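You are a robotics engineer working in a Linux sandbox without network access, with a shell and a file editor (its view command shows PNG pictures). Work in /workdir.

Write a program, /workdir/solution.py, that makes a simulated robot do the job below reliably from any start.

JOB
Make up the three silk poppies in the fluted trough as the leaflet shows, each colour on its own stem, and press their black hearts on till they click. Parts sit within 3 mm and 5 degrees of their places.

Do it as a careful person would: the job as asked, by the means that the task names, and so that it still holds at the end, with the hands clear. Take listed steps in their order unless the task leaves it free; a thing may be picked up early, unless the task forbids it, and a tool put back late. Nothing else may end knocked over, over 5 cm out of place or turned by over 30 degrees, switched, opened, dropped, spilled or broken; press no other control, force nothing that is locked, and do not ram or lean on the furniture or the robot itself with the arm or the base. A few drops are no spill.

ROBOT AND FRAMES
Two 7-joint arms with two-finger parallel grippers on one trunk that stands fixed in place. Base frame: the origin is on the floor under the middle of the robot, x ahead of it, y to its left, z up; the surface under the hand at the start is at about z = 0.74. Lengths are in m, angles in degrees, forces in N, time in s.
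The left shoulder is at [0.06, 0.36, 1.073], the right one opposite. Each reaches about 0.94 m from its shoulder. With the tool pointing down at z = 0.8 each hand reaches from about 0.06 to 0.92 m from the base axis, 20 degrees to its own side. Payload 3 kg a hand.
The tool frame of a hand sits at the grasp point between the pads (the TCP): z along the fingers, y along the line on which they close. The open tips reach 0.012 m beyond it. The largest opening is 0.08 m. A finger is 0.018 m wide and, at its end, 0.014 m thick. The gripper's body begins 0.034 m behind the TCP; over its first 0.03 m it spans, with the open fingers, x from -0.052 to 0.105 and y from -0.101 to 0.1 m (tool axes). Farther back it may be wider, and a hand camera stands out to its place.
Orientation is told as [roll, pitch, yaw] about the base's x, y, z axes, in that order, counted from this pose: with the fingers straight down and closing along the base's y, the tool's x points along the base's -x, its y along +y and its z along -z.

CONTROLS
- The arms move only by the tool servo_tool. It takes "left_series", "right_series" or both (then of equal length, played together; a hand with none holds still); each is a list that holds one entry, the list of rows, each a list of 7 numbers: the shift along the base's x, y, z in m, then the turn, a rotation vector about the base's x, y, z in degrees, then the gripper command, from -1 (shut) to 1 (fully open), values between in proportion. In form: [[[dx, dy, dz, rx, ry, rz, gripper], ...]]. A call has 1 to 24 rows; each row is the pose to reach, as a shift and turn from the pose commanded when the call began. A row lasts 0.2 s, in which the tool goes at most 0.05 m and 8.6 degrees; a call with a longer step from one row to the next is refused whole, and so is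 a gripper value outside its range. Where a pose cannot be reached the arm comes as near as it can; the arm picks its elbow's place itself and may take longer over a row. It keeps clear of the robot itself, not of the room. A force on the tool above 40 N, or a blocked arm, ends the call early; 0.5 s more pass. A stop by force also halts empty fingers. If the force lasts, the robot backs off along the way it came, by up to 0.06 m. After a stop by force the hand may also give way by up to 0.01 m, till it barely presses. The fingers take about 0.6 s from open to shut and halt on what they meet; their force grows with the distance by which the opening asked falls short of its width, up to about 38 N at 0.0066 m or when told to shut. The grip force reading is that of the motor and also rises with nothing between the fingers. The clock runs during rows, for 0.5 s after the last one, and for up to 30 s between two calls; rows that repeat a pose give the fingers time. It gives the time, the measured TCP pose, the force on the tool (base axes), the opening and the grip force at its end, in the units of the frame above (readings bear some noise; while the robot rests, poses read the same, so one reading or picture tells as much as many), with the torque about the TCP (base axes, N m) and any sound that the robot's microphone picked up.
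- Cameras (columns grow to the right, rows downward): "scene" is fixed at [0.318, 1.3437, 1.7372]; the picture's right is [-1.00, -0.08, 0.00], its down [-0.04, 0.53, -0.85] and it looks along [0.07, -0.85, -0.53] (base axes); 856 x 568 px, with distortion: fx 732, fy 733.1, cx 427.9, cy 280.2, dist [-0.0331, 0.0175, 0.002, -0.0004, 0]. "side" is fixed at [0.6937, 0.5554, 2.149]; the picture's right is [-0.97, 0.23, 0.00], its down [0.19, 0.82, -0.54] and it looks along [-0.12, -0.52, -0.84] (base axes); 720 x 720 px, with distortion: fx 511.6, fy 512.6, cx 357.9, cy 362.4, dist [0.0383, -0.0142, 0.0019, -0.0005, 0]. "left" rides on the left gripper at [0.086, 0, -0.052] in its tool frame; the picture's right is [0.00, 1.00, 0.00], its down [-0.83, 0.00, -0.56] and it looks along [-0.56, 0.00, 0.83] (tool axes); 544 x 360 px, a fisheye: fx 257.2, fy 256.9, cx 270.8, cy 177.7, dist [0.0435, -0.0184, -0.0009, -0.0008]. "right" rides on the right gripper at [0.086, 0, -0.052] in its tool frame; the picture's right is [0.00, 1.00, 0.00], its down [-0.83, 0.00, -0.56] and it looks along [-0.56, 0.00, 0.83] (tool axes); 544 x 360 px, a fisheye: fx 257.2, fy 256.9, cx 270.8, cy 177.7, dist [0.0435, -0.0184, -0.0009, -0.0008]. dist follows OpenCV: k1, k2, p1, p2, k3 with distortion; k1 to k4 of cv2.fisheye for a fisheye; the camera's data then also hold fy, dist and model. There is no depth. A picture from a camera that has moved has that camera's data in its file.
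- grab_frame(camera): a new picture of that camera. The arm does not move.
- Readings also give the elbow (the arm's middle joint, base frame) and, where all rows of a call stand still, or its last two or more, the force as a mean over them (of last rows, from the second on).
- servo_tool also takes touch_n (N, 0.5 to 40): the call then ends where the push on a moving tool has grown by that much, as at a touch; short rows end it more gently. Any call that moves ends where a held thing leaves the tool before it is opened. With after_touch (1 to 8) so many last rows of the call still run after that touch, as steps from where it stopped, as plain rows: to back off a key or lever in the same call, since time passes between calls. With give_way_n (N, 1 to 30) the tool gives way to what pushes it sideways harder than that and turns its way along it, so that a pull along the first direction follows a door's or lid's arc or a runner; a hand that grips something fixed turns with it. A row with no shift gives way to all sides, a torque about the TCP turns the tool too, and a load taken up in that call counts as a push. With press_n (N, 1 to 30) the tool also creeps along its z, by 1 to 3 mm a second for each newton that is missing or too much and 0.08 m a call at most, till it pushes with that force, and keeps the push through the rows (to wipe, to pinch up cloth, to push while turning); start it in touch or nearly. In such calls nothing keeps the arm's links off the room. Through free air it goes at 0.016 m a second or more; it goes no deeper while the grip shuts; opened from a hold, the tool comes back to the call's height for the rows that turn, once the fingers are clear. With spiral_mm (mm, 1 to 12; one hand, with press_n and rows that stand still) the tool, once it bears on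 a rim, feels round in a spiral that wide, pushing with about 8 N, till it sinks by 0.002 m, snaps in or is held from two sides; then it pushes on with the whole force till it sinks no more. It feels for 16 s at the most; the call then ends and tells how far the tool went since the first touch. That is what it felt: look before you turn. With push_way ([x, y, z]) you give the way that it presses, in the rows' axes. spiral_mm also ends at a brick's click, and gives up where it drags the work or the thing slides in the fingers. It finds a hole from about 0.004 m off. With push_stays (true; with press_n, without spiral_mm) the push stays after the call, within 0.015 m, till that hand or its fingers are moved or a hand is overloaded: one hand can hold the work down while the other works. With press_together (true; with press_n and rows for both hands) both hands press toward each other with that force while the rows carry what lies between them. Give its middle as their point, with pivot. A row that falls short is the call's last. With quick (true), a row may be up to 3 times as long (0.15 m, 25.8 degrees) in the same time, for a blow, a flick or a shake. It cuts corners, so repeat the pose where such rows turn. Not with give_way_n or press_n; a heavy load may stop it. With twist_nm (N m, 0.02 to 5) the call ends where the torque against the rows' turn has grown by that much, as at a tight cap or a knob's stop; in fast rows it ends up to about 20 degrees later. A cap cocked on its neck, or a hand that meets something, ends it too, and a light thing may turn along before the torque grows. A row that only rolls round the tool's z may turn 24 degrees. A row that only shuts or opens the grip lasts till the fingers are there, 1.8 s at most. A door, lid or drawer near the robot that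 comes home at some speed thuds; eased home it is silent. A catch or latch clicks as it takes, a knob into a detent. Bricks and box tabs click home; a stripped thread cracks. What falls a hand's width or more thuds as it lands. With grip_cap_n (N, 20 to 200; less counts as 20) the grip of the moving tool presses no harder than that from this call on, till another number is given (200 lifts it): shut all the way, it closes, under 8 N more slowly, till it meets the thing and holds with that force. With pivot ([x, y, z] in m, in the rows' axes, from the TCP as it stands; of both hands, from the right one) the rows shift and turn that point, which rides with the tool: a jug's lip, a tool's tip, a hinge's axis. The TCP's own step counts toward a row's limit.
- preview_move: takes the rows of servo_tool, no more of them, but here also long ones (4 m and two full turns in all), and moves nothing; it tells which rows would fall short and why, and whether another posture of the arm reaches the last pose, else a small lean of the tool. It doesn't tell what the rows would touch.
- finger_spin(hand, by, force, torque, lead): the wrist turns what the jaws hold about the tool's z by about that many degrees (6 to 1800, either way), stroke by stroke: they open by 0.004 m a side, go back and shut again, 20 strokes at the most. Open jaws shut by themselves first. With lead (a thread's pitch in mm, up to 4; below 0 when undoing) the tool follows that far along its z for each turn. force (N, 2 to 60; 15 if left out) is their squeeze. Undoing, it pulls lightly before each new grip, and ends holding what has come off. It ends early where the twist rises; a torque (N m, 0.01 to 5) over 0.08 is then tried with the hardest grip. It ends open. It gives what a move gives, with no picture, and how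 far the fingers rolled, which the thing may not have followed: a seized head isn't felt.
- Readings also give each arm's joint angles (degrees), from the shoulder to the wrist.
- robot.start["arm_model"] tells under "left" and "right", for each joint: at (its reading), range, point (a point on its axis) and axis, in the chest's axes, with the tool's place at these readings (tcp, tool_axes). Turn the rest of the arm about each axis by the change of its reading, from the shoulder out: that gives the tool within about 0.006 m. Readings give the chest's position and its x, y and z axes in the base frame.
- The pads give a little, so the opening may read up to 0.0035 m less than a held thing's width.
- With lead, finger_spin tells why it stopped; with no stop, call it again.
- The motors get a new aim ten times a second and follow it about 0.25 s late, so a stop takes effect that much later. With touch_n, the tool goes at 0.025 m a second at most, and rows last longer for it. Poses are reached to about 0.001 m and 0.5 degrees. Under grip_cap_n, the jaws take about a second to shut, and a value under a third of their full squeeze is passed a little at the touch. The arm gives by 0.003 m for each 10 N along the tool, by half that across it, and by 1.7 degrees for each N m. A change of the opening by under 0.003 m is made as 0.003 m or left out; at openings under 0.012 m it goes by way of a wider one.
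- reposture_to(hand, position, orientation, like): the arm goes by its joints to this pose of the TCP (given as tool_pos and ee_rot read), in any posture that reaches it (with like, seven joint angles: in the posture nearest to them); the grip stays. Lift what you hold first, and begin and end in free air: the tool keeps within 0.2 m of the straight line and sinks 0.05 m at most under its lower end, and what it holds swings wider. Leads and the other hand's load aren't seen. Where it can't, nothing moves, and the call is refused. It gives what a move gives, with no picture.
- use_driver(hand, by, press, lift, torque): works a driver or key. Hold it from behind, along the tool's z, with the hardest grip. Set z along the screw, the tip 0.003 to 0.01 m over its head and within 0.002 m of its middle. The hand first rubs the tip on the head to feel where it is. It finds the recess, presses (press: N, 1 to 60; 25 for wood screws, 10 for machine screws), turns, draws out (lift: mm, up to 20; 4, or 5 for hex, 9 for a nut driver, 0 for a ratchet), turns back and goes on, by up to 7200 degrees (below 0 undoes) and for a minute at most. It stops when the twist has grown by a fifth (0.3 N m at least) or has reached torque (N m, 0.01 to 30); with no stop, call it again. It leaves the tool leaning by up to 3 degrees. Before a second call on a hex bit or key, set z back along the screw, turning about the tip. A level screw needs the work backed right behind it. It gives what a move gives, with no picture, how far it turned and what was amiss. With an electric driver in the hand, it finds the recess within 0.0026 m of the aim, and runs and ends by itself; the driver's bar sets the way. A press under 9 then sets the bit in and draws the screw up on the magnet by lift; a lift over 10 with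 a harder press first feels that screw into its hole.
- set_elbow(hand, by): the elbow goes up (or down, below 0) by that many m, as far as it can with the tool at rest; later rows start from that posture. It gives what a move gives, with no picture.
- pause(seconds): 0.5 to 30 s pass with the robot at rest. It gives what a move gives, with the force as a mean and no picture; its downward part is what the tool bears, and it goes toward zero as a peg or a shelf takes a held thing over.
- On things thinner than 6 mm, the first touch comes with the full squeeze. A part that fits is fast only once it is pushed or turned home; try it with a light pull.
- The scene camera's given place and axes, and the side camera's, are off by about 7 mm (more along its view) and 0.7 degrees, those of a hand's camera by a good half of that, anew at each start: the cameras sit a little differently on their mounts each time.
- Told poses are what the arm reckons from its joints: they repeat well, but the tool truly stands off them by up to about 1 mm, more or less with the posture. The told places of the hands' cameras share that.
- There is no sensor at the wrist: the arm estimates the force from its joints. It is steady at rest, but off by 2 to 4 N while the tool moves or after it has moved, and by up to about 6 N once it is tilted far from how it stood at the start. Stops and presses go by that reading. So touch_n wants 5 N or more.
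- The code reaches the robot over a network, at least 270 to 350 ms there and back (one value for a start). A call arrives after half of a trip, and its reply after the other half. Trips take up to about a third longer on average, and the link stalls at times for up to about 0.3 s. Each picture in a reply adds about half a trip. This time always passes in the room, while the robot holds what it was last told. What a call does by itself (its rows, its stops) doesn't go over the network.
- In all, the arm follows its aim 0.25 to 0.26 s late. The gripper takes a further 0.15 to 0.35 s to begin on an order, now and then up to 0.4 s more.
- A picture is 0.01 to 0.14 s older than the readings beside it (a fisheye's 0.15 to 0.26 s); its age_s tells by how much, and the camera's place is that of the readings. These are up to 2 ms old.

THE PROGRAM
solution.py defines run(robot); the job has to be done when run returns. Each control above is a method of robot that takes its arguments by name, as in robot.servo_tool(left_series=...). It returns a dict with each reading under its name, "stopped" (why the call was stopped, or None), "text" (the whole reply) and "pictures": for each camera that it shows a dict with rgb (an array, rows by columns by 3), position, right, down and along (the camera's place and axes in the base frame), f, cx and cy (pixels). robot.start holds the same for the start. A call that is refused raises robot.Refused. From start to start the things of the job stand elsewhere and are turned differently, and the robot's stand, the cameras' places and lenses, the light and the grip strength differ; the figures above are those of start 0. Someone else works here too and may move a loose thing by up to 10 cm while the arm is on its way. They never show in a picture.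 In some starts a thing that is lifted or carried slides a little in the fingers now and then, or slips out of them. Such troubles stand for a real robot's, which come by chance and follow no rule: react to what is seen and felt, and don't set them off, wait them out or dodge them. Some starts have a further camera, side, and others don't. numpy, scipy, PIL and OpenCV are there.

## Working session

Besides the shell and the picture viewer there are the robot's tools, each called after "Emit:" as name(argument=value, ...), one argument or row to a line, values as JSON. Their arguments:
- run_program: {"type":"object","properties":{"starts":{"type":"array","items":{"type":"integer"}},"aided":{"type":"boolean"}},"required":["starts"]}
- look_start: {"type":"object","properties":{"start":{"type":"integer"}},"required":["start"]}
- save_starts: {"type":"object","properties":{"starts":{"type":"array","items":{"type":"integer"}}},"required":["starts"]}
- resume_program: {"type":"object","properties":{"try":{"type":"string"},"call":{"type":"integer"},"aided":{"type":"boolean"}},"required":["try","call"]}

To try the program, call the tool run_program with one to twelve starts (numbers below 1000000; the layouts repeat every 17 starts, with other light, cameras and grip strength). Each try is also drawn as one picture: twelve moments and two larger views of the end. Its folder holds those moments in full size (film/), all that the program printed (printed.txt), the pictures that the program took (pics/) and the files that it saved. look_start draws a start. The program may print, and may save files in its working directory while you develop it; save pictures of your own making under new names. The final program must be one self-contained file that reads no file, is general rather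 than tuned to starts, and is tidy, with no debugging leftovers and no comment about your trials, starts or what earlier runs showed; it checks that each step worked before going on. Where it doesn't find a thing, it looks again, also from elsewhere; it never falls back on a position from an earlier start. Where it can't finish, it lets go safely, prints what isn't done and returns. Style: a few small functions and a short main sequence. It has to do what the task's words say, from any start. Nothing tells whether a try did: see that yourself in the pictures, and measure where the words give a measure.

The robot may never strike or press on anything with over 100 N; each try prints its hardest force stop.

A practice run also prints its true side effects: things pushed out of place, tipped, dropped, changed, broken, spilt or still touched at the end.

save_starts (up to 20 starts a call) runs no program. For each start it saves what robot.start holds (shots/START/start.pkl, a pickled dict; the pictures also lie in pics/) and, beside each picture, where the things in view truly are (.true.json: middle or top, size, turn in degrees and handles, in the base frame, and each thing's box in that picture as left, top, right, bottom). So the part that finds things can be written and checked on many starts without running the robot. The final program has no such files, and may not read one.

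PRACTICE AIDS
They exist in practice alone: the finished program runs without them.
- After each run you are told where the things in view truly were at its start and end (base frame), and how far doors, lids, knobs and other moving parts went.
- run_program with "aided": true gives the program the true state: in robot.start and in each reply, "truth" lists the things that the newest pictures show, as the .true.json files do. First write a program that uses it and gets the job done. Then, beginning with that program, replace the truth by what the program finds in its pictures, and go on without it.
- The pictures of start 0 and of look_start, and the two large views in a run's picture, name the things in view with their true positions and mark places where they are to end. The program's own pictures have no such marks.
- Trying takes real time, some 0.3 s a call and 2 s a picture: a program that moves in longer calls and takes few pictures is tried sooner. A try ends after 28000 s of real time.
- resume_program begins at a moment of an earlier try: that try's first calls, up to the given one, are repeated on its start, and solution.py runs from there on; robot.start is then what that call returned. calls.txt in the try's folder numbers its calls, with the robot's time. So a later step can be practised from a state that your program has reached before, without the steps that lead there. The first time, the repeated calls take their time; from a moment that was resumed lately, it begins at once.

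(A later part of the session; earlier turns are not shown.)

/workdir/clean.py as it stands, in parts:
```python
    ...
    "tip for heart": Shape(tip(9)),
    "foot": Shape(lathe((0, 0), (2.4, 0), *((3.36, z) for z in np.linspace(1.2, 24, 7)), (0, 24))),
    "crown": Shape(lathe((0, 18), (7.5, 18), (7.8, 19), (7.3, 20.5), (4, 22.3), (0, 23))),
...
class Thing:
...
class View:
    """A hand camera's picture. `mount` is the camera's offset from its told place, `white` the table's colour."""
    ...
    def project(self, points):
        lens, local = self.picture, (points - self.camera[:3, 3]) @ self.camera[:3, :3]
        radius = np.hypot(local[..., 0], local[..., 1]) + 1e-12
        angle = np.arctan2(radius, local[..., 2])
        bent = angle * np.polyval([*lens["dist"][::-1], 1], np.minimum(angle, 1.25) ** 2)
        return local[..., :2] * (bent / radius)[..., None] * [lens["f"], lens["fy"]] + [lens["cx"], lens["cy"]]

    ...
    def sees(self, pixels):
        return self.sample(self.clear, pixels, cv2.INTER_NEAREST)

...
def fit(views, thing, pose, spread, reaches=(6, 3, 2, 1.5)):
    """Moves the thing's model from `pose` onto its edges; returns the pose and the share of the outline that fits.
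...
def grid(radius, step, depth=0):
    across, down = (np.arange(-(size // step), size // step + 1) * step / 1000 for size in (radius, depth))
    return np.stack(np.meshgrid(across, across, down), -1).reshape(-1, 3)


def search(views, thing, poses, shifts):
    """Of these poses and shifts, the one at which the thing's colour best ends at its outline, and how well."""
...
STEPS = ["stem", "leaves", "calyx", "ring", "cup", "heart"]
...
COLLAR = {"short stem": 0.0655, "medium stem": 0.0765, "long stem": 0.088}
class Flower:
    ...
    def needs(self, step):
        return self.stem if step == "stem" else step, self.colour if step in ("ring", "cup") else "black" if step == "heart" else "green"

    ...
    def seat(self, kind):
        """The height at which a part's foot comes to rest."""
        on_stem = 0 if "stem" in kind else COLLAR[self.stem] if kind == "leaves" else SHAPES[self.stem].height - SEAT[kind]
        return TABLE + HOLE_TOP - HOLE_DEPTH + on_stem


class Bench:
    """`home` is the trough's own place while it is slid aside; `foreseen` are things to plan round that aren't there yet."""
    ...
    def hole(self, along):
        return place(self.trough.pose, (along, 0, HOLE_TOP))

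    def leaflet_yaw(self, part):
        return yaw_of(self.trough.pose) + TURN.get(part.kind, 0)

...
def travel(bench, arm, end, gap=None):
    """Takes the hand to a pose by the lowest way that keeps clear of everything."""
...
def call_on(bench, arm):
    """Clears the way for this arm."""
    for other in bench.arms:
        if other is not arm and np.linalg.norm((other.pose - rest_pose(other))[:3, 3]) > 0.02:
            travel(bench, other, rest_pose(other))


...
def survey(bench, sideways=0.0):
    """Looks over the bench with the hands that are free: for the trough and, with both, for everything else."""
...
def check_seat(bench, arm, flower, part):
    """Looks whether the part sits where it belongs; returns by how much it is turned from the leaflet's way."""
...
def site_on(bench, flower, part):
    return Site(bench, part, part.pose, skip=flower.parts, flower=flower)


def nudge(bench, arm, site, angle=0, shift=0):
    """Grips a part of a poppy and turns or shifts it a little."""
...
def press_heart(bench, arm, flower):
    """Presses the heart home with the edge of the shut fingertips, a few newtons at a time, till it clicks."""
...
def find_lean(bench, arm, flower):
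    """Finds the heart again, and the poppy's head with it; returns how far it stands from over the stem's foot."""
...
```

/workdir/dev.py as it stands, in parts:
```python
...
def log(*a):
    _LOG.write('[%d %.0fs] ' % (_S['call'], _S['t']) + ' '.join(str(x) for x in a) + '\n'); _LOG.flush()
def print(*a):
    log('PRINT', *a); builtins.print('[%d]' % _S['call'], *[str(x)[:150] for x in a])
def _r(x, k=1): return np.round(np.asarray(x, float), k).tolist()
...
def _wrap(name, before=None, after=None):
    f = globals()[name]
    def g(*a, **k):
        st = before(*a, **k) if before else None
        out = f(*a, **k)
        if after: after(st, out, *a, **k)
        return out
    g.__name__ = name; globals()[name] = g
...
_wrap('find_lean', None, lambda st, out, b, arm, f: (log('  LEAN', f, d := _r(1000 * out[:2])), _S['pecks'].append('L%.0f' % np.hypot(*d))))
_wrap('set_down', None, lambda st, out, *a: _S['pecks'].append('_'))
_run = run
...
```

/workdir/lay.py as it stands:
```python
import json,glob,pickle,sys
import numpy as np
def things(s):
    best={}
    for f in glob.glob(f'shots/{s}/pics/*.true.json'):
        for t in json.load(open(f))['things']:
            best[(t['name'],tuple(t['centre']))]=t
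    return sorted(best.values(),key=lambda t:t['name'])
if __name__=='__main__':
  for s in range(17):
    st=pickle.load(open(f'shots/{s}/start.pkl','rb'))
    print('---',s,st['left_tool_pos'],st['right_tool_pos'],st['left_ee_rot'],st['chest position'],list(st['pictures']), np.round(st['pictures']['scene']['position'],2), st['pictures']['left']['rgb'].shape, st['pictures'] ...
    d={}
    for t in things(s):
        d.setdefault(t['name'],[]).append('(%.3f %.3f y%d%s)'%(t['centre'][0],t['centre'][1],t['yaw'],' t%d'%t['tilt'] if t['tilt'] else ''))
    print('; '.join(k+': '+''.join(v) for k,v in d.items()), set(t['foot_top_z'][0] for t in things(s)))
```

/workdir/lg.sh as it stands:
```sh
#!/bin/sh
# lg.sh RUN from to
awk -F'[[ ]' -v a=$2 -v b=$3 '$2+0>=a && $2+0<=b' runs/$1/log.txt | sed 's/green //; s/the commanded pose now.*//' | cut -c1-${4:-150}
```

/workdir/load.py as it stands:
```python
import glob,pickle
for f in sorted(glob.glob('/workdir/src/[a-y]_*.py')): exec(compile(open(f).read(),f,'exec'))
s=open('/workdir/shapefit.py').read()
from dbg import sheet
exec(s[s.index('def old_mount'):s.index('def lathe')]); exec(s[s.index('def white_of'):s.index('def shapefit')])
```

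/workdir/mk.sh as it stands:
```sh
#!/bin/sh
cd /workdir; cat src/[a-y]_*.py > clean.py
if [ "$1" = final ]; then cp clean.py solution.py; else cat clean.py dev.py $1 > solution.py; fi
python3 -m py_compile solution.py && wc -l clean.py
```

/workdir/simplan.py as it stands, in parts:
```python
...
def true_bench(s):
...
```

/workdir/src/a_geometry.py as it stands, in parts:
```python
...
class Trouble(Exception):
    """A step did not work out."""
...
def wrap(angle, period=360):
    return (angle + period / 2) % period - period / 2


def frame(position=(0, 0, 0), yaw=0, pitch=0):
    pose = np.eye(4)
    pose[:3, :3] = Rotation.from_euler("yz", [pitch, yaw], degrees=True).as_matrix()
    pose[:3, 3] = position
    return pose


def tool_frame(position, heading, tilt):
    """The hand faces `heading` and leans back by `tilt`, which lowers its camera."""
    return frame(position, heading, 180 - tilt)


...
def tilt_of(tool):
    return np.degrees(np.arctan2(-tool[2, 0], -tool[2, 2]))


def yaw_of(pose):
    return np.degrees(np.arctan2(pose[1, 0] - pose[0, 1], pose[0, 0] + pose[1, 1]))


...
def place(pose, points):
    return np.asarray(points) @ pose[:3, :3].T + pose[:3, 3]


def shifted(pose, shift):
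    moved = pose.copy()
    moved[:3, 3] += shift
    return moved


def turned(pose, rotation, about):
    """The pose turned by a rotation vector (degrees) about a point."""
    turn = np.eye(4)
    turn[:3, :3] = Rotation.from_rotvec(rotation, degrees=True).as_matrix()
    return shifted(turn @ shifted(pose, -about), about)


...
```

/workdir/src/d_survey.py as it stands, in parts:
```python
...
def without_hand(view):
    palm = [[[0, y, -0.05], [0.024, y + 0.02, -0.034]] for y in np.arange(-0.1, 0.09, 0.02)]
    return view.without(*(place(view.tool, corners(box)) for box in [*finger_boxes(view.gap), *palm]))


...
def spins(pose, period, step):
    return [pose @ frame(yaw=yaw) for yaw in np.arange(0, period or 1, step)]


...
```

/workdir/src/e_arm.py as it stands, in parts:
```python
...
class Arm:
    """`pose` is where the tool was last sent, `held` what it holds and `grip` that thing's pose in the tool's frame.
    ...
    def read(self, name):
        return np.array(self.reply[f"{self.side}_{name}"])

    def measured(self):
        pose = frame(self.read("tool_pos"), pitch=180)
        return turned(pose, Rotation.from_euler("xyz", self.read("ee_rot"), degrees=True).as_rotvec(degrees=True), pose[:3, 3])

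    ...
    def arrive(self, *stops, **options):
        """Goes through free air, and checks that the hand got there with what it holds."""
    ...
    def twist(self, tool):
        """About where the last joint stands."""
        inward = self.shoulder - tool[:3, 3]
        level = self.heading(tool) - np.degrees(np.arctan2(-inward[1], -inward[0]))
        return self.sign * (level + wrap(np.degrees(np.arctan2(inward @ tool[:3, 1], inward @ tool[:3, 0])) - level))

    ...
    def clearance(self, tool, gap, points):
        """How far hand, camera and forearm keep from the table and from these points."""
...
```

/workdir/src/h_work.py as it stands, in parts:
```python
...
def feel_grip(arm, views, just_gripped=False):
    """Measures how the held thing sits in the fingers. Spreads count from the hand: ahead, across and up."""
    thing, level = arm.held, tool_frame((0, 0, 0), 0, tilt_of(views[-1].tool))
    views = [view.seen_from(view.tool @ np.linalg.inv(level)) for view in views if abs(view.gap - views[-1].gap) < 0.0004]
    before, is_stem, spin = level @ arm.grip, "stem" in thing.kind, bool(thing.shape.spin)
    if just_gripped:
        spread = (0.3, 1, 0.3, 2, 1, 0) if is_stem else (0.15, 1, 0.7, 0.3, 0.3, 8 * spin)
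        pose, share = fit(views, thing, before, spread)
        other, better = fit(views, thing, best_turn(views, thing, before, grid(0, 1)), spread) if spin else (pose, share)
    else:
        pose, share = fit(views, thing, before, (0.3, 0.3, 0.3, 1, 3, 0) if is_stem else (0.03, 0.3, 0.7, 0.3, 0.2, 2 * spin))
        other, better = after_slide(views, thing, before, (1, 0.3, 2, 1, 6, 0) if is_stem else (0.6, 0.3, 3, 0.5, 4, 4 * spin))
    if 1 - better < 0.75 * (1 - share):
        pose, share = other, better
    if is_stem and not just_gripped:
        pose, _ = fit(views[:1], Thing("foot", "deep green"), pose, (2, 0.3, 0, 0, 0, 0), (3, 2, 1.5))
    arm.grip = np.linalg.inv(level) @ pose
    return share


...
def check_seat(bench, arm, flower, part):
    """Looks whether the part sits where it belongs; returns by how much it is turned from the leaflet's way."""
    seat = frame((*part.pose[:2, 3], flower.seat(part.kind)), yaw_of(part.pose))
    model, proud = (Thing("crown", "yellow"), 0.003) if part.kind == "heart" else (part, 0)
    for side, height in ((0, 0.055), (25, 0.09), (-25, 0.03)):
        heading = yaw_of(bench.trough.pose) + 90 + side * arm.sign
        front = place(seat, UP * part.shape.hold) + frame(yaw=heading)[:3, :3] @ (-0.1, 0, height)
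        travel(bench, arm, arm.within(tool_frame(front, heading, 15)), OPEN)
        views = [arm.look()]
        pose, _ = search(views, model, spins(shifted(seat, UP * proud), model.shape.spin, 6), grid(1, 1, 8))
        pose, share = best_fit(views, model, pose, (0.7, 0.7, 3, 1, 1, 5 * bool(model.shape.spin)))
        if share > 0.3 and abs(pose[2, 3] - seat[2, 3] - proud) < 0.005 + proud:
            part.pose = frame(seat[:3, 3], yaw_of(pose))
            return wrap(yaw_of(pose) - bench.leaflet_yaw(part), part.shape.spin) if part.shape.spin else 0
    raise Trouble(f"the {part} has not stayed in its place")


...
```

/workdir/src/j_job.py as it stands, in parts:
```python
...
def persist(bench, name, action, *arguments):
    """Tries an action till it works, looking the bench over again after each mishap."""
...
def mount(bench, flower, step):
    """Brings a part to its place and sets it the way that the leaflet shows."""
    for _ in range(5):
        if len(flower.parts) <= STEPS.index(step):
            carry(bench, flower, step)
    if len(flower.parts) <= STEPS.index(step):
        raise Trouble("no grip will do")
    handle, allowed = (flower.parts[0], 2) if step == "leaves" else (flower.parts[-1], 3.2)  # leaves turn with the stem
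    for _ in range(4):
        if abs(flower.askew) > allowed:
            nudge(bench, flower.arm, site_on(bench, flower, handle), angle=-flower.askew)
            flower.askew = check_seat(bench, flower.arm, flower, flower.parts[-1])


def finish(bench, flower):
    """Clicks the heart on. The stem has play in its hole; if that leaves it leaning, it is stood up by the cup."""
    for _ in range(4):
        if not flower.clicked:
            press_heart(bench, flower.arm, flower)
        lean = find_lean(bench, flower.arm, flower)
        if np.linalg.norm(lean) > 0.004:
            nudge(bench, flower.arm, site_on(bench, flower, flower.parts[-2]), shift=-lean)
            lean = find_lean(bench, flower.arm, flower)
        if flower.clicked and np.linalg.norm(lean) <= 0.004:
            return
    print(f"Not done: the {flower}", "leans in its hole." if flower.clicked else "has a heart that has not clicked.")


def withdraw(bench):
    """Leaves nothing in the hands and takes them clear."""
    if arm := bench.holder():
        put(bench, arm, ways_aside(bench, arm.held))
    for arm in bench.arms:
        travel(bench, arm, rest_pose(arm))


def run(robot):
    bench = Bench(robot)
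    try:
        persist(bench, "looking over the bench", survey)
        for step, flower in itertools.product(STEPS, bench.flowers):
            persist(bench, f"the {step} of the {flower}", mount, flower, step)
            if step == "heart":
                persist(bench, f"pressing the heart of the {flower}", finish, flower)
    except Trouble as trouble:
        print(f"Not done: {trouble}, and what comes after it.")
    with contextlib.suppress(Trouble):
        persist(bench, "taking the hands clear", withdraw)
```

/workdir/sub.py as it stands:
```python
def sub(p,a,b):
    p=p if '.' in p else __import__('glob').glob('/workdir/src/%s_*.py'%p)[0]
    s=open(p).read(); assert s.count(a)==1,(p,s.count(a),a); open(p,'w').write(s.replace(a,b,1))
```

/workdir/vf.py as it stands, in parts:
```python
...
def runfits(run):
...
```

View /workdir/v/o.png

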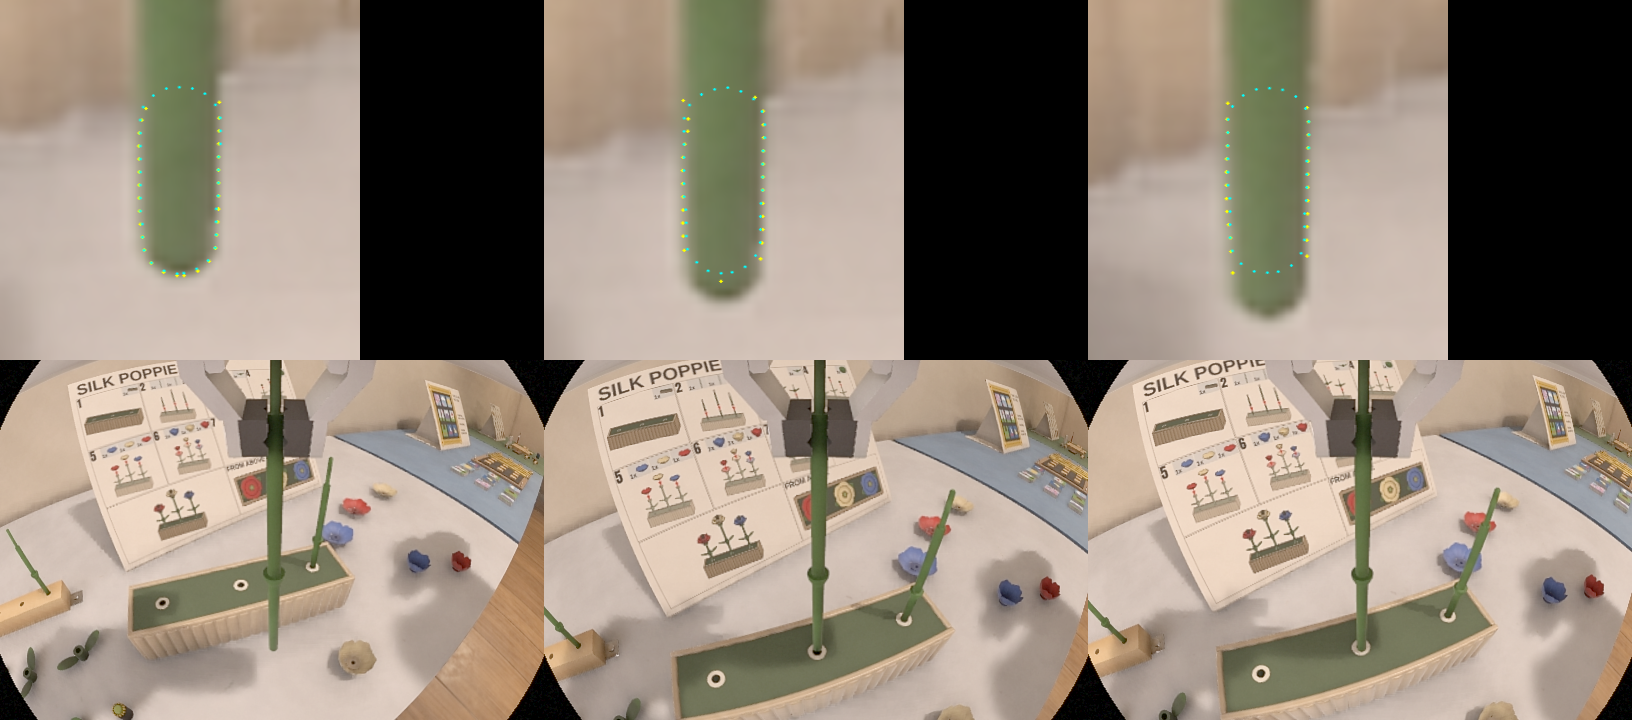

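```bash
cd /workdir && cat > t9.py <<'E'
from vf import *
for run in sys.argv[1:]:
    F,name=runfits(run); out=''
    for i,f in enumerate(F):
        if f['kind']=='foot':
            v=f['get'](); T=Thing('foot','deep green')
            p,_=search(v,T,[f['pose']],np.outer(np.arange(-0.012,0.012,0.0005),(1,0,0))); q,s=fit(v,T,p,(2,0.3,0,0,0,0),(3,2,1.5))
            out+=' [%d] %.1f>%.1f(%.1f)'%(f['call'],1000*f['out'][0,3],1000*q[0,3],1000*(p-q)[0,3])
    print(run,out[:700])
E
OMP_NUM_THREADS=1 python3 t9.py 028_start206 028_start207 028_start210 028_start212 028_start219; for r in 206 208 210; do echo; grep -E "leaves" runs/028_start$r/log.txt | grep -vE "SURVEY|tip for" | sed 's/green //; s/leaves //' | cut -c1-120 | head -24; done
```

```text
028_start206  [32] -1.3>10.2(1.1) [34] -1.6>9.9(1.0) [60] -2.1>-2.1(1.7) [62] 0.4>-2.3(0.2) [73] -2.6>-5.1(0.9) [75] -2.9>-6.1(1.2) [86] -2.8>-7.2(0.3) [88] -3.0>-7.2(0.5) [99] -2.7>-6.8(0.8) [101] -4.4>-6.7(0.6) [112] -2.8>-5.6(0.7) [114] -2.7>-6.5(0.6) [125] -3.5>-7.9(0.4) [127] -3.6>7.4(-0.1) [138] -2.6>-6.6(0.4) [140] -4.7>-7.8(0.4) [151] -2.5>-6.8(0.7) [153] -3.5>-6.9(1.0) [179] -0.6>11.7(0.3) [181] -0.8>11.5(0.2)
028_start207  [32] -2.9>9.8(-0.1) [34] -0.9>11.1(0.5) [60] -2.3>11.5(-0.1) [62] 0.2>12.9(-0.1) [73] -3.6>7.7(0.4) [75] -2.8>8.3(0.5) [86] -3.9>7.5(0.1) [88] -2.7>8.7(-0.2) [99] -3.7>8.8(-0.1) [101] -1.5>10.1(0.1) [112] -2.5>9.1(0.3) [114] -3.2>8.2(0.4) [125] -4.5>8.1(-0.1) [127] -2.0>9.1(0.6) [138] -3.9>7.3(1.1) [140] -3.9>8.0(0.7) [151] -3.2>8.0(0.3) [153] -5.0>6.3(0.4) [164] -3.8>7.6(0.0) [166] -4.1>7.3(0.0) [185] -4.8>7.0(0.1) [187] -6.0>6.7(-0.4) [198] -0.4>13.2(-0.4) [200] 0.2>15.0(-0.6) [224] -1.6>11.8(0.5) [226] -0.7>12.3(-0.2) [237] -2.5>9.1(0.2) [239] -4.1>8.3(-0.0) [250] -3.5>8.1(0.3) [252] -3.6>8.2(0.4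) [263] -4.4>7.2(0.5) [265] -4.4>7.3(0.4) [276] -5.6>6.3(0.0) [278] -4.5>7.0(0.3) [289] -6.2>
028_start210  [32] -2.3>6.5(0.1) [34] -1.7>10.7(0.1) [59] 0.3>12.8(-0.8) [61] -1.0>10.7(-0.5) [72] -1.9>10.1(0.2) [74] -3.4>10.9(-1.2) [101] -2.1>-2.2(0.7) [103] -0.7>12.6(-0.0) [114] 0.4>-3.6(1.4) [116] -2.3>-5.8(1.3) [127] -4.2>-4.3(1.5) [129] -0.4>-4.7(1.1) [140] -3.9>-8.0(1.2) [142] -2.6>-6.2(1.3) [153] -2.6>-6.4(1.1) [155] -4.6>-4.7(1.1) [166] 0.4>-5.1(1.4) [168] -4.1>-8.0(1.6) [179] -3.1>-6.2(1.3) [181] -4.0>-4.1(1.5) [207] 2.0>9.0(-0.2) [209] -0.5>12.0(-0.0)
028_start212  [32] -1.7>10.4(0.4) [34] -2.4>9.8(0.5) [60] -1.4>11.7(0.2) [62] 1.1>12.8(-0.1) [73] -0.6>10.4(0.0) [75] -4.1>9.1(0.0) [101] -0.9>11.5(0.2) [103] -2.0>10.8(-0.1)
028_start219  [32] -2.9>-2.9(0.7) [34] -1.1>10.1(0.9) [60] -1.3>-1.3(1.5) [62] 0.9>-1.4(1.6) [73] -1.8>-4.2(1.7) [75] -3.3>-3.4(1.5) [101] -0.2>11.6(0.5) [103] -2.4>9.7(0.3)

[188 282s] PICK left [742.9, 273.2, 739.8] y-5.1 l0.0 h-1 t25 room 22
[194 302s]   locate 3 [744.5, 273.9, 742.1] y-5.4 l0.0 d [1.5, 0.7, 2.3] share 0.73
[198 309s]   grip 1 [-0.3, 0.2, -19.8] rot[0.0, 0.0, -3.5] d [-0.0, 0.2, -1.3] share 0.70 gap 14.3 sag -0.0
[205 320s]   grip 3 [-0.3, 0.2, -19.8] rot[-0.0, 0.0, -3.9] d [0.0, -0.0, 0.0] share 0.75 gap 14.3 sag 0.8
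[207 322s]   grip 4 [-0.3, 0.2, -19.7] rot[-0.0, -0.0, -4.0] d [0.0, -0.0, 0.0] share 0.75 gap 14.3 sag 0.8
[210 327s]   PECK (0, 0)
[214 335s]   SEAT dz -0.3 share 0.67 yaw err -0.4
[214 335s] PICK left [871.3, 377.7, 739.3] y-3.5 l0.0 h-3 t15 room 10
[220 357s]   locate 3 [873.1, 379.5, 742.2] y-3.6 l0.0 d [1.8, 1.7, 2.9] share 0.81
[224 363s]   grip 1 [0.4, 0.5, -19.1] rot[0.0, -0.0, -0.6] d [-0.0, 0.5, -1.0] share 0.59 gap 14.3 sag 0.8
[231 374s]   grip 3 [0.3, 0.3, -19.3] rot[0.0, 0.2, 0.3] d [-0.0, -0.2, -0.1] share 0.46 gap 14.3 sag 1.1
[233 377s]   grip 4 [0.4, 0.2, -19.3] rot[0.0, -0.2, 0.6] d [0.0, -0.2, -0.0] share 0.51 gap 14.3 sag 1.1
[236 382s]   PECK (0, 0)
[240 390s]   SEAT dz 0.4 share 0.77 yaw err 0.3
[240 390s] PICK left [798.2, 156.3, 739.4] y117.9 l0.0 h-122 t5 room 19
[248 416s]   locate 3 [800.6, 159.0, 741.3] y118.7 l0.0 d [2.4, 2.7, 2.0] share 0.68
[252 425s]   grip 1 [0.4, -0.2, -20.4] rot[-0.0, 0.0, -117.5] d [-0.0, -0.2, -1.1] share 0.08 gap 13.3 sag 1.1
[260 440s]   grip 3 [0.5, 0.3, -21.9] rot[0.0, -0.0, -118.0] d [-0.0, 0.5, -1.5] share 0.15 gap 13.4 sag 0.3
[260 440s] PRINT the of the red poppy: the leaves sits too badly in the fingers
[270 466s]   grip 1 [0.4, 0.4, -22.3] rot[0.0, 0.1, -118.2] d [-0.0, 0.1, -0.4] share 0.09 gap 13.4 sag 0.3
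[273 473s] PICK left [700.0, 300.0, 740.5] y-144.0 l0.0 h36 t15 room 23
[281 492s] PRINT the of the red poppy: the leaves is not where it was
[295 511s] PICK left [697.1, 299.9, 740.4] y136.6 l0.0 h-43 t15 room 23
[302 542s]   locate 3 [699.2, 301.1, 741.2] y136.6 l0.0 d [2.1, 1.2, 0.8] share 0.79

[125 216s] PICK left [725.6, 377.0, 739.9] y4.1 l0.0 h-168 t30 room 19
[133 243s]   locate 3 [725.0, 377.4, 740.8] y4.1 l0.0 d [-0.7, 0.4, 1.0] share 0.76
[137 249s]   grip 1 [-0.1, 0.0, -20.0] rot[0.1, -0.1, 173.5] d [0.0, -0.0, -0.4] share 0.48 gap 14.2 sag 0.2
[145 262s]   grip 3 [-0.1, -0.2, -20.3] rot[0.1, 0.0, 171.4] d [-0.0, -0.2, -0.2] share 0.61 gap 13.8 sag 0.5
[147 264s]   grip 4 [-0.1, -0.2, -20.2] rot[0.2, 0.1, 170.4] d [-0.0, 0.0, 0.1] share 0.59 gap 13.8 sag 0.5
[150 270s]   PECK (0, 0)
[154 277s]   SEAT dz 0.1 share 0.82 yaw err -12.1
[163 295s]   SEAT dz -0.1 share 0.82 yaw err 2.0
[172 313s]   SEAT dz 0.1 share 0.81 yaw err 0.0
[172 313s] PICK left [780.7, 147.2, 739.6] y95.0 l0.0 h-89 t10 room 17
[178 334s]   locate 3 [780.7, 147.1, 741.1] y94.5 l0.0 d [0.0, -0.0, 1.6] share 0.86
[182 340s]   grip 1 [0.1, -0.1, -18.6] rot[-0.3, -0.0, -176.6] d [0.0, -0.0, 0.3] share 0.64 gap 14.3 sag 0.5
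[189 350s]   grip 3 [0.0, -0.2, -18.4] rot[-0.3, 0.3, -176.4] d [-0.0, -0.1, 0.1] share 0.62 gap 14.3 sag 1.4
[191 352s]   grip 4 [0.2, -0.2, -18.5] rot[-0.3, -0.3, -176.4] d [-0.0, 0.0, -0.0] share 0.64 gap 14.3 sag 1.4
[194 358s]   PECK (0, 0)
[198 365s]   SEAT dz -0.3 share 0.78 yaw err 0.0
[198 365s] PICK left [798.0, 225.8, 739.5] y150.1 l0.0 h-30 t10 room 14
[204 382s]   locate 3 [798.4, 225.6, 741.2] y149.9 l0.0 d [0.5, -0.2, 1.7] share 0.78
[208 388s]   grip 1 [-0.7, -0.0, -19.6] rot[0.2, -0.0, 180.0] d [0.0, -0.0, 0.2] share 0.77 gap 14.2 sag 1.4
[215 397s]   grip 3 [-0.7, -0.0, -19.6] rot[0.2, 0.1, 179.7] d [-0.0, -0.0, -0.0] share 0.60 gap 14.1 sag 1.4
[217 400s]   grip 4 [-0.7, -0.0, -19.6] rot[0.2, 0.2, 179.7] d [-0.0, -0.0, -0.0] share 0.62 gap 14.1 sag 1.4
[220 405s]   PECK (0, 0)
[224 412s]   SEAT dz -1.9 share 0.82 yaw err -0.4

[216 327s] PICK left [788.9, 395.4, 740.2] y3.5 l0.0 h-0 t30 room 22
[222 346s]   locate 3 [787.8, 396.9, 741.0] y3.6 l0.0 d [-1.1, 1.5, 0.9] share 0.75
[226 353s]   grip 1 [-1.2, -0.0, -20.7] rot[0.3, -0.1, 1.9] d [0.0, -0.1, -0.8] share 0.57 gap 14.4 sag 0.9
[233 365s]   grip 3 [-1.2, 0.1, -20.7] rot[0.2, 0.0, 2.5] d [-0.0, 0.2, -0.0] share 0.70 gap 14.4 sag 0.2
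[235 367s]   grip 4 [-1.2, 0.1, -20.7] rot[0.2, 0.1, 3.1] d [0.0, -0.0, 0.0] share 0.68 gap 14.4 sag 0.2
[238 373s]   PECK (0, 0)
[242 381s]   SEAT dz -0.6 share 0.80 yaw err 1.5
[242 381s] PICK left [794.6, 131.7, 739.8] y88.2 l0.0 h-96 t15 room 17
[249 402s]   locate 3 [793.3, 133.2, 740.6] y88.2 l0.0 d [-1.3, 1.5, 0.8] share 0.80
[253 408s]   grip 1 [0.1, 0.2, -18.9] rot[0.0, -0.2, -176.3] d [0.0, 0.2, 0.1] share 0.65 gap 14.4 sag 0.2
[260 418s]   grip 3 [-0.1, 0.1, -19.0] rot[-0.2, 0.4, -176.2] d [-0.0, -0.1, -0.1] share 0.55 gap 14.4 sag 0.7
[262 420s]   grip 4 [0.0, 0.0, -19.1] rot[-0.5, 0.1, -176.1] d [-0.0, -0.1, -0.1] share 0.57 gap 14.4 sag 0.7
[265 426s]   PECK (0, 0)
[269 434s]   SEAT dz -1.9 share 0.67 yaw err 2.8
[278 448s]   SEAT dz -1.7 share 0.73 yaw err -1.0
[278 448s] PICK left [804.4, 247.8, 740.1] y115.4 l0.0 h-5 t10 room 20
[284 465s]   locate 3 [803.6, 249.4, 741.1] y115.7 l0.0 d [-0.8, 1.5, 1.0] share 0.79
[288 474s]   grip 1 [-0.1, 0.2, -19.7] rot[0.2, -0.1, 173.0] d [-0.0, 0.1, -0.5] share 0.65 gap 14.0 sag 0.7
[295 484s]   grip 3 [-0.3, 0.1, -19.6] rot[0.1, 0.3, 172.8] d [-0.0, -0.0, 0.1] share 0.69 gap 14.0 sag 0.5
[297 486s]   grip 4 [-0.1, 0.1, -19.7] rot[0.0, -0.2, 172.8] d [-0.0, -0.0, -0.0] share 0.68 gap 14.0 sag 0.5
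[300 492s]   PECK (0, 0)
[304 500s]   SEAT dz -0.7 share 0.77 yaw err 3.8
[313 515s]   SEAT dz -1.5 share 0.73 yaw err 0.6
```

```bash
cd /workdir && cat > t10.py <<'E'
from vf import *
# t10.py RUN x y stem from : trace leaf yaw
run=sys.argv[1]; F,name=runfits(run); x,y=map(float,sys.argv[2:4]); z=0.758+COLLAR[sys.argv[4]+' stem']; seen=set(); out=''
T=Thing('leaves','green'); P=frame((x,y,z))
for f in F:
    if f['call']<int(sys.argv[5]) or f['who'] not in ('locate','check_seat'): continue
    for dd,v in zip(f['views'],f['get']()):
        c=dd['picture']['call']
        if c in seen: continue
        seen.add(c); v=without_hand(View(v.picture,v.gap,np.eye(4),v.white)) if 0 else v
        if np.linalg.norm(v.camera[:3,3]-P[:3,3])>0.25 or v.sees(v.project(place(P,T.shape.sparse))[None]).mean()<0.9: continue
        T.colour='deep green'; p,s=search([v],T,spins(P,180,6),grid(2,2))
        if s>0.2: out+=' %d:%.0f(%.2f)'%(c,wrap(yaw_of(p)+66,180)-66,s)
print(run,out)
E
export OMP_NUM_THREADS=1; python3 t10.py 028_start206 0.777 -0.034 long 236 & python3 t10.py 028_start210 0.781 -0.129 medium 238; wait
sed -i 's/^for run in/SHAPES["foot"]=Shape(lathe((0, 0), (2.4, 0), *((3.36, z) for z in np.linspace(1.2, 8, 3)), (0, 8)))\nfor run in/; s/out\[:700\]/out[:450]/' t9.py; python3 t9.py 028_start206 028_start207 028_start210 028_start212 028_start219
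```

```text
028_start210  242:-60(0.25) 262:-72(0.23) 269:-60(0.23) 278:-60(0.23) 329:-66(0.24) 331:-66(0.22) 333:-66(0.24) 340:-60(0.22) 358:-60(0.26) 360:-60(0.22) 622:-66(0.23) 626:-66(0.24) 649:-66(0.23) 662:-120(0.25) 683:-114(0.23) 703:-120(0.21) 727:-126(0.21)
028_start206  240:-66(0.27) 258:-66(0.23) 313:-66(0.21) 347:-66(0.23) 349:-66(0.21) 375:-66(0.20) 377:-66(0.27) 379:-66(0.21) 401:-78(0.20) 403:-66(0.24) 498:-96(0.24) 500:-72(0.20) 502:-90(0.35) 509:-66(0.28) 552:-66(0.23) 554:-66(0.22) 556:-66(0.26) 597:-66(0.22) 623:-66(0.22) 627:-66(0.21) 668:-66(0.27) 670:-66(0.22) 698:-102(0.25) 744:-96(0.23)
028_start206  [32] -1.3>-1.3(1.5) [34] -1.6>-1.5(1.4) [60] -2.1>-2.1(1.2) [62] 0.4>-2.2(1.1) [73] -2.6>-5.1(0.9) [75] -2.9>-6.1(0.7) [86] -2.8>-7.1(1.2) [88] -3.0>-7.1(0.9) [99] -2.7>-6.7(1.2) [101] -4.4>-6.6(1.0) [112] -2.8>-5.5(0.6) [114] -2.7>-6.4(0.6) [125] -3.5>-7.8(0.8) [127] -3.6>-7.8(0.6) [138] -2.6>-6.4(1.2) [140] -4.7>-7.7(0.8) [151] -2.5>-6.7(1.0) [153] -3.5>-6.8(0.9) [179] -0.6>12.1(-0.1) [181] -0.8>11.8(-0.1)
028_start207  [32] -2.9>-2.9(1.0) [34] -0.9>11.3(0.3) [60] -2.3>11.0(0.4) [62] 0.2>13.0(-0.2) [73] -3.6>7.9(0.1) [75] -2.8>8.9(-0.1) [86] -3.9>7.4(0.2) [88] -2.7>8.4(0.1) [99] -3.7>8.5(0.3) [101] -1.5>10.4(-0.2) [112] -2.5>9.5(-0.1) [114] -3.2>7.9(0.1) [125] -4.5>4.5(0.0) [127] -2.0>6.5(0.3) [138] -3.9>8.4(-0.0) [140] -3.9>8.5(0.2) [151] -3.2>8.1(0.2) [153] -5.0>6.4(0.3) [164] -3.8>7.2(0.3) [166] -4.1>6.6(0.8) [185] -4.8>7.6(-0.5) [187] -6.0>-5.9(0.2) [198] -
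028_start210  [32] -2.3>-2.2(0.9) [34] -1.7>-1.6(0.9) [59] 0.3>-1.8(0.8) [61] -1.0>-3.3(0.9) [72] -1.9>8.7(0.5) [74] -3.4>7.2(0.5) [101] -2.1>-1.9(0.5) [103] -0.7>-0.7(0.3) [114] 0.4>-3.8(1.6) [116] -2.3>-5.9(0.9) [127] -4.2>-4.4(1.1) [129] -0.4>-4.7(1.1) [140] -3.9>-8.1(0.8) [142] -2.6>-6.3(0.9) [153] -2.6>-6.4(1.1) [155] -4.6>-4.8(0.6) [166] 0.4>-5.0(1.3) [168] -4.1>-8.0(1.1) [179] -3.1>-6.2(1.3) [181] -4.0>-4.1(1.0) [207] 2.0>2.0(0.9) [209] -0.5>-0.5(0.9)
028_start212  [32] -1.7>10.7(0.1) [34] -2.4>10.0(0.2) [60] -1.4>11.9(0.0) [62] 1.1>12.5(0.1) [73] -0.6>10.7(-0.3) [75] -4.1>9.2(-0.1) [101] -0.9>11.7(0.0) [103] -2.0>10.9(-0.3)
028_start219  [32] -2.9>-2.9(0.7) [34] -1.1>9.5(0.0) [60] -1.3>-1.3(1.5) [62] 0.9>-1.3(2.0) [73] -1.8>-4.1(1.6) [75] -3.3>-3.4(1.4) [101] -0.2>-0.2(0.3) [103] -2.4>-2.3(0.3)
```

```bash
cd /workdir && export OMP_NUM_THREADS=1; sed -i "s/Thing('foot','deep green')/Thing('foot','green')/" t9.py; python3 t9.py 028_start206 028_start207 028_start212 028_start219 | cut -c1-330; ./lg.sh 028_start210 600 670 110; echo; ./lg.sh 028_start206 660 705 110
```

```text
028_start206  [32] -1.3>-1.3(1.0) [34] -1.6>-1.5(1.0) [60] -2.1>-2.1(1.2) [62] 0.4>-2.2(1.1) [73] -2.6>-5.1(0.8) [75] -2.9>-6.1(0.7) [86] -2.8>-7.1(1.2) [88] -3.0>-7.1(0.9) [99] -2.7>-6.7(1.2) [101] -4.4>-6.7(1.0) [112] -2.8>-5.5(0.6) [114] -2.7>-6.4(0.6) [125] -3.5>-7.7(0.8) [127] -3.6>-7.8(0.6) [138] -2.6>-6.4(1.3) [140] -4.7>
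028_start207  [32] -2.9>-3.0(0.1) [34] -0.9>-0.9(0.5) [60] -2.3>-2.3(0.3) [62] 0.2>-2.4(0.2) [73] -3.6>-7.9(-0.0) [75] -2.8>-7.1(-0.1) [86] -3.9>-8.2(0.3) [88] -2.7>-7.0(-0.1) [99] -3.7>-6.0(0.3) [101] -1.5>-5.3(-0.0) [112] -2.5>-6.4(0.3) [114] -3.2>-7.2(0.3) [125] -4.5>-7.4(-0.2) [127] -2.0>-6.2(0.0) [138] -3.9>-7.6(0.5) [140] 
028_start212  [32] -1.7>-1.6(0.4) [34] -2.4>-2.4(0.7) [60] -1.4>-1.5(-0.1) [62] 1.1>-2.1(0.2) [73] -0.6>-4.4(0.2) [75] -4.1>-4.4(0.1) [101] -0.9>-0.9(-0.4) [103] -2.0>-2.0(-0.4)
028_start219  [32] -2.9>-2.9(0.7) [34] -1.1>-1.1(0.6) [60] -1.3>-1.4(1.6) [62] 0.9>-1.3(2.1) [73] -1.8>-4.2(1.7) [75] -3.3>-3.4(1.5) [101] -0.2>-0.2(0.3) [103] -2.4>-2.3(0.3)
[601 1097s]    lag -0.4 F [-1.5, -1.6, 0.7]
[602 1099s]   PECK red cup (0, 0)
[606 1105s]   SEAT red cup dz 0.2 share 0.58 yaw err -0.9
[606 1105s] PICK black heart right [595.7, 43.3, 739.5] y0.7 l0.0 h37 t15 room 24
[613 1130s]   locate black heart 3 [598.3, 44.1, 739.8] y0.7 l0.0 d [2.6, 0.8, 0.3] share 0.79
[617 1136s]   grip black heart 1 [0.1, 0.1, -27.2] rot[0.5, 0.0, -36.1] d [-0.0, -0.0, -0.1] share 0.82 gap 13
[618 1138s]  DROP [779.6, -129.7, 919.5] y1.4 l0.0 h37 t15 room 23
[624 1146s]   grip black heart 3 [0.3, 0.1, -27.3] rot[0.6, -0.3, -36.1] d [0.0, 0.0, -0.1] share 0.89 gap 13.
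[624 1146s]   locate deep tip for heart 3 [779.4, -130.2, 924.0] y0.0 l0.0 d [-0.3, -0.6, -0.0] share 0.54
[626 1148s]   grip black heart 4 [-0.0, 0.1, -27.3] rot[0.7, 0.3, -36.1] d [0.0, 0.0, 0.0] share 0.75 gap 13.7
[626 1148s]   locate deep tip for heart 4 [779.5, -130.2, 923.6] y0.0 l0.0 d [-0.1, -0.5, -0.4] share 0.47
[628 1152s]    lag 0.4 F [2.0, 0.3, -1.0]
[628 1152s]   PECK black heart (0, 0)
[636 1163s]   SEAT black heart dz 2.5 share 0.58 yaw err 0.0
[644 1175s]    ! None ['heard: snap'] [-1.2, -1.4, -2.4] [1.2, 0.4, 11.0]
[645 1177s]   PRESS True h53 t0
[651 1184s]   locate yellow crown 3 [783.5, -125.4, 917.8] y1.4 l0.0 d [4.0, 4.7, 2.8] share 0.61
[651 1184s]   LEAN blue poppy [3.9, 4.2]
[658 1197s]   NUDGE blue cup 0.0 [-3.9, -4.2, -0.0] h89 t15
[664 1204s]   locate yellow crown 3 [779.4, -125.6, 918.1] y1.4 l0.0 d [-4.1, -0.1, 3.1] share 0.70
[664 1204s]   LEAN blue poppy [-0.2, 4.1]
[670 1210s]   locate yellow crown 3 [779.6, -125.6, 918.2] y1.4 l0.0 d [0.2, -0.1, 3.2] share 0.66
[670 1210s]   LEAN blue poppy [0.0, 4.0]

[661 1257s]   grip black heart 1 [-0.3, 0.1, -27.4] rot[0.1, 0.0, 64.0] d [0.0, 0.0, 0.3] share 0.53 gap 13.3 
[662 1259s]  DROP [777.6, -35.7, 949.5] y36.7 l0.0 h-27 t15 room 24
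[668 1268s]   grip black heart 3 [0.1, 0.0, -27.5] rot[0.0, -1.1, 64.0] d [0.4, -0.0, -0.2] share 0.95 gap 13.
[668 1268s]   locate deep tip for heart 3 [775.9, -34.9, 954.5] y0.0 l0.0 d [-1.8, 0.8, 0.5] share 0.68
[670 1271s]   grip black heart 4 [-0.4, 0.0, -27.5] rot[0.0, -0.0, 64.0] d [0.0, 0.0, -0.0] share 0.78 gap 13.
[670 1271s]   locate deep tip for heart 4 [775.9, -34.9, 954.4] y0.0 l0.0 d [-1.7, 0.8, 0.4] share 0.57
[672 1274s]    lag 4.8 F [0.5, -2.3, 7.4]
[675 1278s]    lag 0.2 F [1.1, -2.4, 1.3]
[675 1278s]   PECK black heart (1.2, 0)
[679 1283s]   SEAT black heart dz 4.1 share 0.70 yaw err 0.0
[680 1285s]    elbow left
[691 1299s]    ! None ['heard: snap'] [2.0, -0.3, 24.1] [-0.5, 0.4, 0.6]
[692 1302s]   PRESS True h-27 t15
[698 1308s]   locate yellow crown 3 [776.9, -35.7, 948.9] y36.7 l0.0 d [-0.1, -0.2, 3.9] share 0.69
[698 1308s]   LEAN cream poppy [-0.8, 0.1]
[698 1308s] PICK black heart left [570.6, 251.3, 739.5] y-0.8 l0.0 h-13 t15 room 24
[704 1326s]   locate black heart 3 [573.1, 251.3, 739.6] y-0.8 l0.0 d [2.5, -0.0, 0.1] share 0.80
```

```bash
cd /workdir
python3 - <<'E'
from sub import sub
sub('b','np.linspace(1.2, 24, 7)), (0, 24))','np.linspace(1.2, 8, 3)), (0, 8))')
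sub('h','''        pose, _ = fit(views[:1], Thing("foot", "deep green"), pose, (2, 0.3, 0, 0, 0, 0), (3, 2, 1.5))
''','''        foot = Thing("foot", "green")
        pose, _ = search(views[:1], foot, [pose], np.outer(np.arange(-0.012, 0.012, 0.0005), (1, 0, 0)))
        pose, _ = fit(views[:1], foot, pose, (2, 0.3, 0, 0, 0, 0), (3, 2, 1.5))
''')
sub('h','model.shape.spin, 6), grid(1, 1, 8))','model.shape.spin, 6), grid(2, 1, 8))')
open('src/h_work.py','a').write('''

def blade_sweep(leaves, turn, heading, tilt):
    """The poses in which a corner of the shut fingertips pushes a blade round by this angle."""
    last, way, poses = heading + wrap(yaw_of(leaves.pose) + turn + 90 - heading, 180), np.sign(turn), []
    for push in last - np.linspace(turn + 15 * way, 0, 3 + int(abs(turn)) // 10):
        tool = tool_frame(place(frame(leaves.pose[:3, 3], push), (-0.0078, -0.022 * way, 0.0095)), heading, tilt)
        poses.append(tool @ frame((0, -0.014 * np.clip((push - heading) / 5, -1, 1), -0.012)))
    back = frame(yaw=heading)[:3, :3] @ (-0.05, 0, 0)
    return [shifted(poses[0], back), *poses, shifted(poses[-1], back)]


def push_leaves(bench, flower, turn):
    """Under the petals there is no room to grip the leaves, so they are turned from the front, with the hand laid low."""
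    leaves, ahead = flower.parts[1], yaw_of(bench.trough.pose) + 90
    arm, points = bench.arms[int(flower.along > 0)], bench.points(leaves)

    def room(sweep):
        return min(arm.clearance(pose, 0, points) for pose in sweep)

    sweep = max((blade_sweep(leaves, turn, ahead + side, tilt) for side in range(-20, 21, 5) for tilt in (60, 65, 70)), key=room)
    if room(sweep) < 0.001:
        raise Trouble("there is no room to turn the leaves")
    call_on(bench, arm)
    travel(bench, arm, sweep[0], 0)
    arm.arrive(sweep[1], step=0.01)
    arm.arrive(*sweep[2:-1], step=0.002)
    arm.arrive(sweep[-1], step=0.01)
''')
E
cat > t11.py <<'E'
from simplan import *
def grown(b):
    b.loose=[]
    for f in b.flowers:
        for st in STEPS:
            th=Thing(*f.needs(st)); th.pose=frame((*b.hole(f.along)[:2],f.seat(th.kind)),b.leaflet_yaw(th)); f.parts.append(th)
    return b
if __name__=='__main__':
  for s in (6,4,3):
    b=grown(true_bench(s))
    for f in b.flowers:
        lv=f.parts[1]; P=lv.pose; out=''; arm=b.arms[int(f.along>0)]; pts=b.points(lv)
        for turn in (-80,-40,-6,6,40,80):
            lv.pose=P@frame(yaw=-turn); ah=yaw_of(b.trough.pose)+90
            r=max((min(arm.clearance(p,0,pts) for p in blade_sweep(lv,turn,ah+sd,t)),sd,t) for sd in range(-20,21,5) for t in (60,65,70))
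            sw=blade_sweep(lv,turn,ah+r[1],r[2]); out+=' | %d: %.0f h%d t%d tw%.0f'%(turn,r[0]*1000,r[1],r[2],arm.twist(sw[0]))
        lv.pose=P; print(s,f.colour,out)
E
OMP_NUM_THREADS=1 python3 t11.py; tail -3 runs/028_start210/calls.txt | cut -c1-100; grep SURVEY runs/028_start210/log.txt | tail -1 | cut -c1-80
```

```text
6 blue  | -80: 14 h-15 t70 tw93 | -40: 14 h-15 t70 tw94 | -6: 14 h-15 t70 tw94 | 6: 12 h0 t70 tw87 | 40: 6 h15 t70 tw71 | 80: 6 h15 t70 tw75
6 cream  | -80: 9 h-5 t60 tw66 | -40: 12 h-10 t70 tw82 | -6: 12 h-10 t70 tw82 | 6: 4 h15 t65 tw87 | 40: 4 h15 t65 tw87 | 80: 4 h15 t65 tw87
6 red  | -80: 15 h-20 t70 tw72 | -40: 15 h-20 t70 tw72 | -6: 15 h-20 t70 tw69 | 6: 7 h-10 t70 tw85 | 40: 5 h-10 t70 tw85 | 80: 5 h-5 t70 tw88
4 blue  | -80: 14 h-15 t70 tw76 | -40: 14 h-15 t70 tw79 | -6: 14 h-15 t70 tw81 | 6: 12 h0 t70 tw-74 | 40: 6 h15 t70 tw-88 | 80: 6 h15 t70 tw-88
4 cream  | -80: 9 h-5 t60 tw85 | -40: 12 h-10 t70 tw92 | -6: 12 h-10 t70 tw92 | 6: 4 h15 t65 tw97 | 40: 4 h15 t65 tw97 | 80: 4 h15 t65 tw97
4 red  | -80: 15 h-20 t70 tw93 | -40: 15 h-20 t70 tw93 | -6: 15 h-20 t70 tw94 | 6: 7 h-10 t70 tw95 | 40: 5 h-10 t70 tw96 | 80: 5 h-5 t70 tw97
3 blue  | -80: 14 h-15 t70 tw99 | -40: 14 h-15 t70 tw99 | -6: 14 h-15 t70 tw99 | 6: 12 h0 t70 tw96 | 40: 6 h15 t70 tw93 | 80: 6 h15 t70 tw93
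3 cream  | -80: 9 h-5 t60 tw55 | -40: 12 h-10 t70 tw76 | -6: 12 h-10 t70 tw75 | 6: 4 h15 t65 tw83 | 40: 4 h15 t65 tw84 | 80: 4 h15 t65 tw84
3 red  | -80: 15 h-20 t70 tw-77 | -40: 15 h-20 t70 tw-82 | -6: 15 h-20 t70 tw-84 | 6: 7 h-10 t70 tw78 | 40: 5 h-10 t70 tw75 | 80: 5 h-5 t70 tw86
769 1375.3 s grab_frame
770 1379.1 s servo_tool
771 1380.1 s servo_tool
[536 949s] SURVEY trough [781.8, -46.1, 740.0] y-90.6 l0.0 | cream cup [650.8, -
```

```bash
cd /workdir && python3 - <<'E'
from sub import sub
sub('h','''    call_on(bench, arm)
    travel(bench, arm, sweep[0], 0)
    arm.arrive(sweep[1], step=0.01)
    arm.arrive(*sweep[2:-1], step=0.002)
    arm.arrive(sweep[-1], step=0.01)
''','''    front = tool_frame(place(frame(leaves.pose[:3, 3], ahead), (-0.12, 0, 0.05)), ahead, 30)
    call_on(bench, arm)
    travel(bench, arm, front, 0)
    arm.arrive(sweep[0], sweep[1], step=0.012)
    arm.arrive(*sweep[2:-1], step=0.002)
    arm.arrive(sweep[-1], front, step=0.012)
''')
s=open('src/j_job.py').read()
a=s.index('def finish'); b=s.index('def withdraw')
s=s[:a]+'''def click(bench, flower):
    """Presses the heart on; a poppy that leans away under the fingers is stood up for the next press."""
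    for _ in range(4):
        if not flower.clicked:
            press_heart(bench, flower.arm, flower)
        if flower.clicked:
            return
        set_head(bench, flower)
    print(f"Not done: the heart of the {flower} has not clicked.")


def set_head(bench, flower):
    """The stem has play in its hole and the parts on the stem, so a press may leave them leaning or turned."""
    arm, (ring, cup) = flower.arm, flower.parts[3:5]
    for _ in range(6):
        lean = find_lean(bench, arm, flower)
        ring_askew, cup_askew = (check_seat(bench, arm, flower, part) for part in (ring, cup))
        if np.linalg.norm(lean) > LEAN or abs(cup_askew) > ASKEW["cup"]:
            nudge(bench, arm, site_on(bench, flower, cup), -cup_askew, -lean)
        elif abs(ring_askew) > ASKEW["ring"]:
            nudge(bench, arm, site_on(bench, flower, ring), -ring_askew, -lean)
        else:
            return
    print(f"Not done: the head of the {flower} is not quite straight.")


def set_leaves(bench, flower):
    """Where a push falls short, the next one goes that much farther."""
    turn = 0
    for _ in range(7):
        wanted = -check_seat(bench, flower.arm, flower, flower.parts[1])
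        if abs(wanted) <= ASKEW["leaves"] + 1:
            return
        turn = wanted * (1.8 if wanted * turn > 0 and abs(wanted) < 10 else 1)
        push_leaves(bench, flower, turn)
    print(f"Not done: the leaves of the {flower} are not quite straight.")


'''+s[b:]
s=s.replace('''    handle, allowed = (flower.parts[0], 2) if step == "leaves" else (flower.parts[-1], 3.2)  # leaves turn with the stem
    for _ in range(4):
        if abs(flower.askew) > allowed:''','''    handle = flower.parts[0 if step == "leaves" else -1]  # leaves lie too low for the hand, but turn with the stem
    for _ in range(4):
        if abs(flower.askew) > ASKEW.get(step, 1):''')
s=s.replace('''pressing the heart of the {flower}", finish, flower)
''','''pressing the heart of the {flower}", click, flower)
        for action, flower in itertools.product((set_head, set_leaves), reversed(bench.flowers)):
            persist(bench, f"setting the {flower} straight", action, flower)
''')
s=s.replace('''the job

''','''the job

LEAN, ASKEW = 0.004, {"leaves": 2, "ring": 3.2, "cup": 3.2}  # what is let pass


''',1)
open('src/j_job.py','w').write(s)
sub('dev.py',"_wrap('set_down'","_wrap('push_leaves', None, lambda st, out, b, f, turn: (log('  PUSH', f, _r(turn)), _S['pecks'].append('P%d' % turn)))\n_wrap('set_down'")
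E
cat > x3.py <<'E'
def _run(robot):
    robot.start.setdefault('chest position', [0, 0, 1.0728])
    b = Bench(robot); b.loose = []; survey(b)
    for f in b.flowers:
        f.arm = b.arms[int(f.along > 0)]
        for st in STEPS:
            th = Thing(*f.needs(st)); th.pose = frame((*b.hole(f.along)[:2], f.seat(th.kind)), b.leaflet_yaw(th)); f.parts.append(th)
    for action, flower in itertools.product((set_head, set_leaves), reversed(b.flowers)):
        persist(b, 'x', action, flower)
    for f, turn in zip(b.flowers[::-1] * 2, (30, -45, 70, -10, 12, -8)):
        push_leaves(b, f, turn); set_leaves(b, f)
    withdraw(b)
_go = Arm.go
def _g(s, *a, **k):
    _go(s, *a, **k)
    if tilt_of(s.pose) > 55: log('   low', s.side, s.read('joint angles').tolist(), s.read('elbow').tolist(), _r(1000 * (s.measured() - s.pose)[:3, 3]))
Arm.go = _g
E
./mk.sh x3.py
```

```text
1270 clean.py
```

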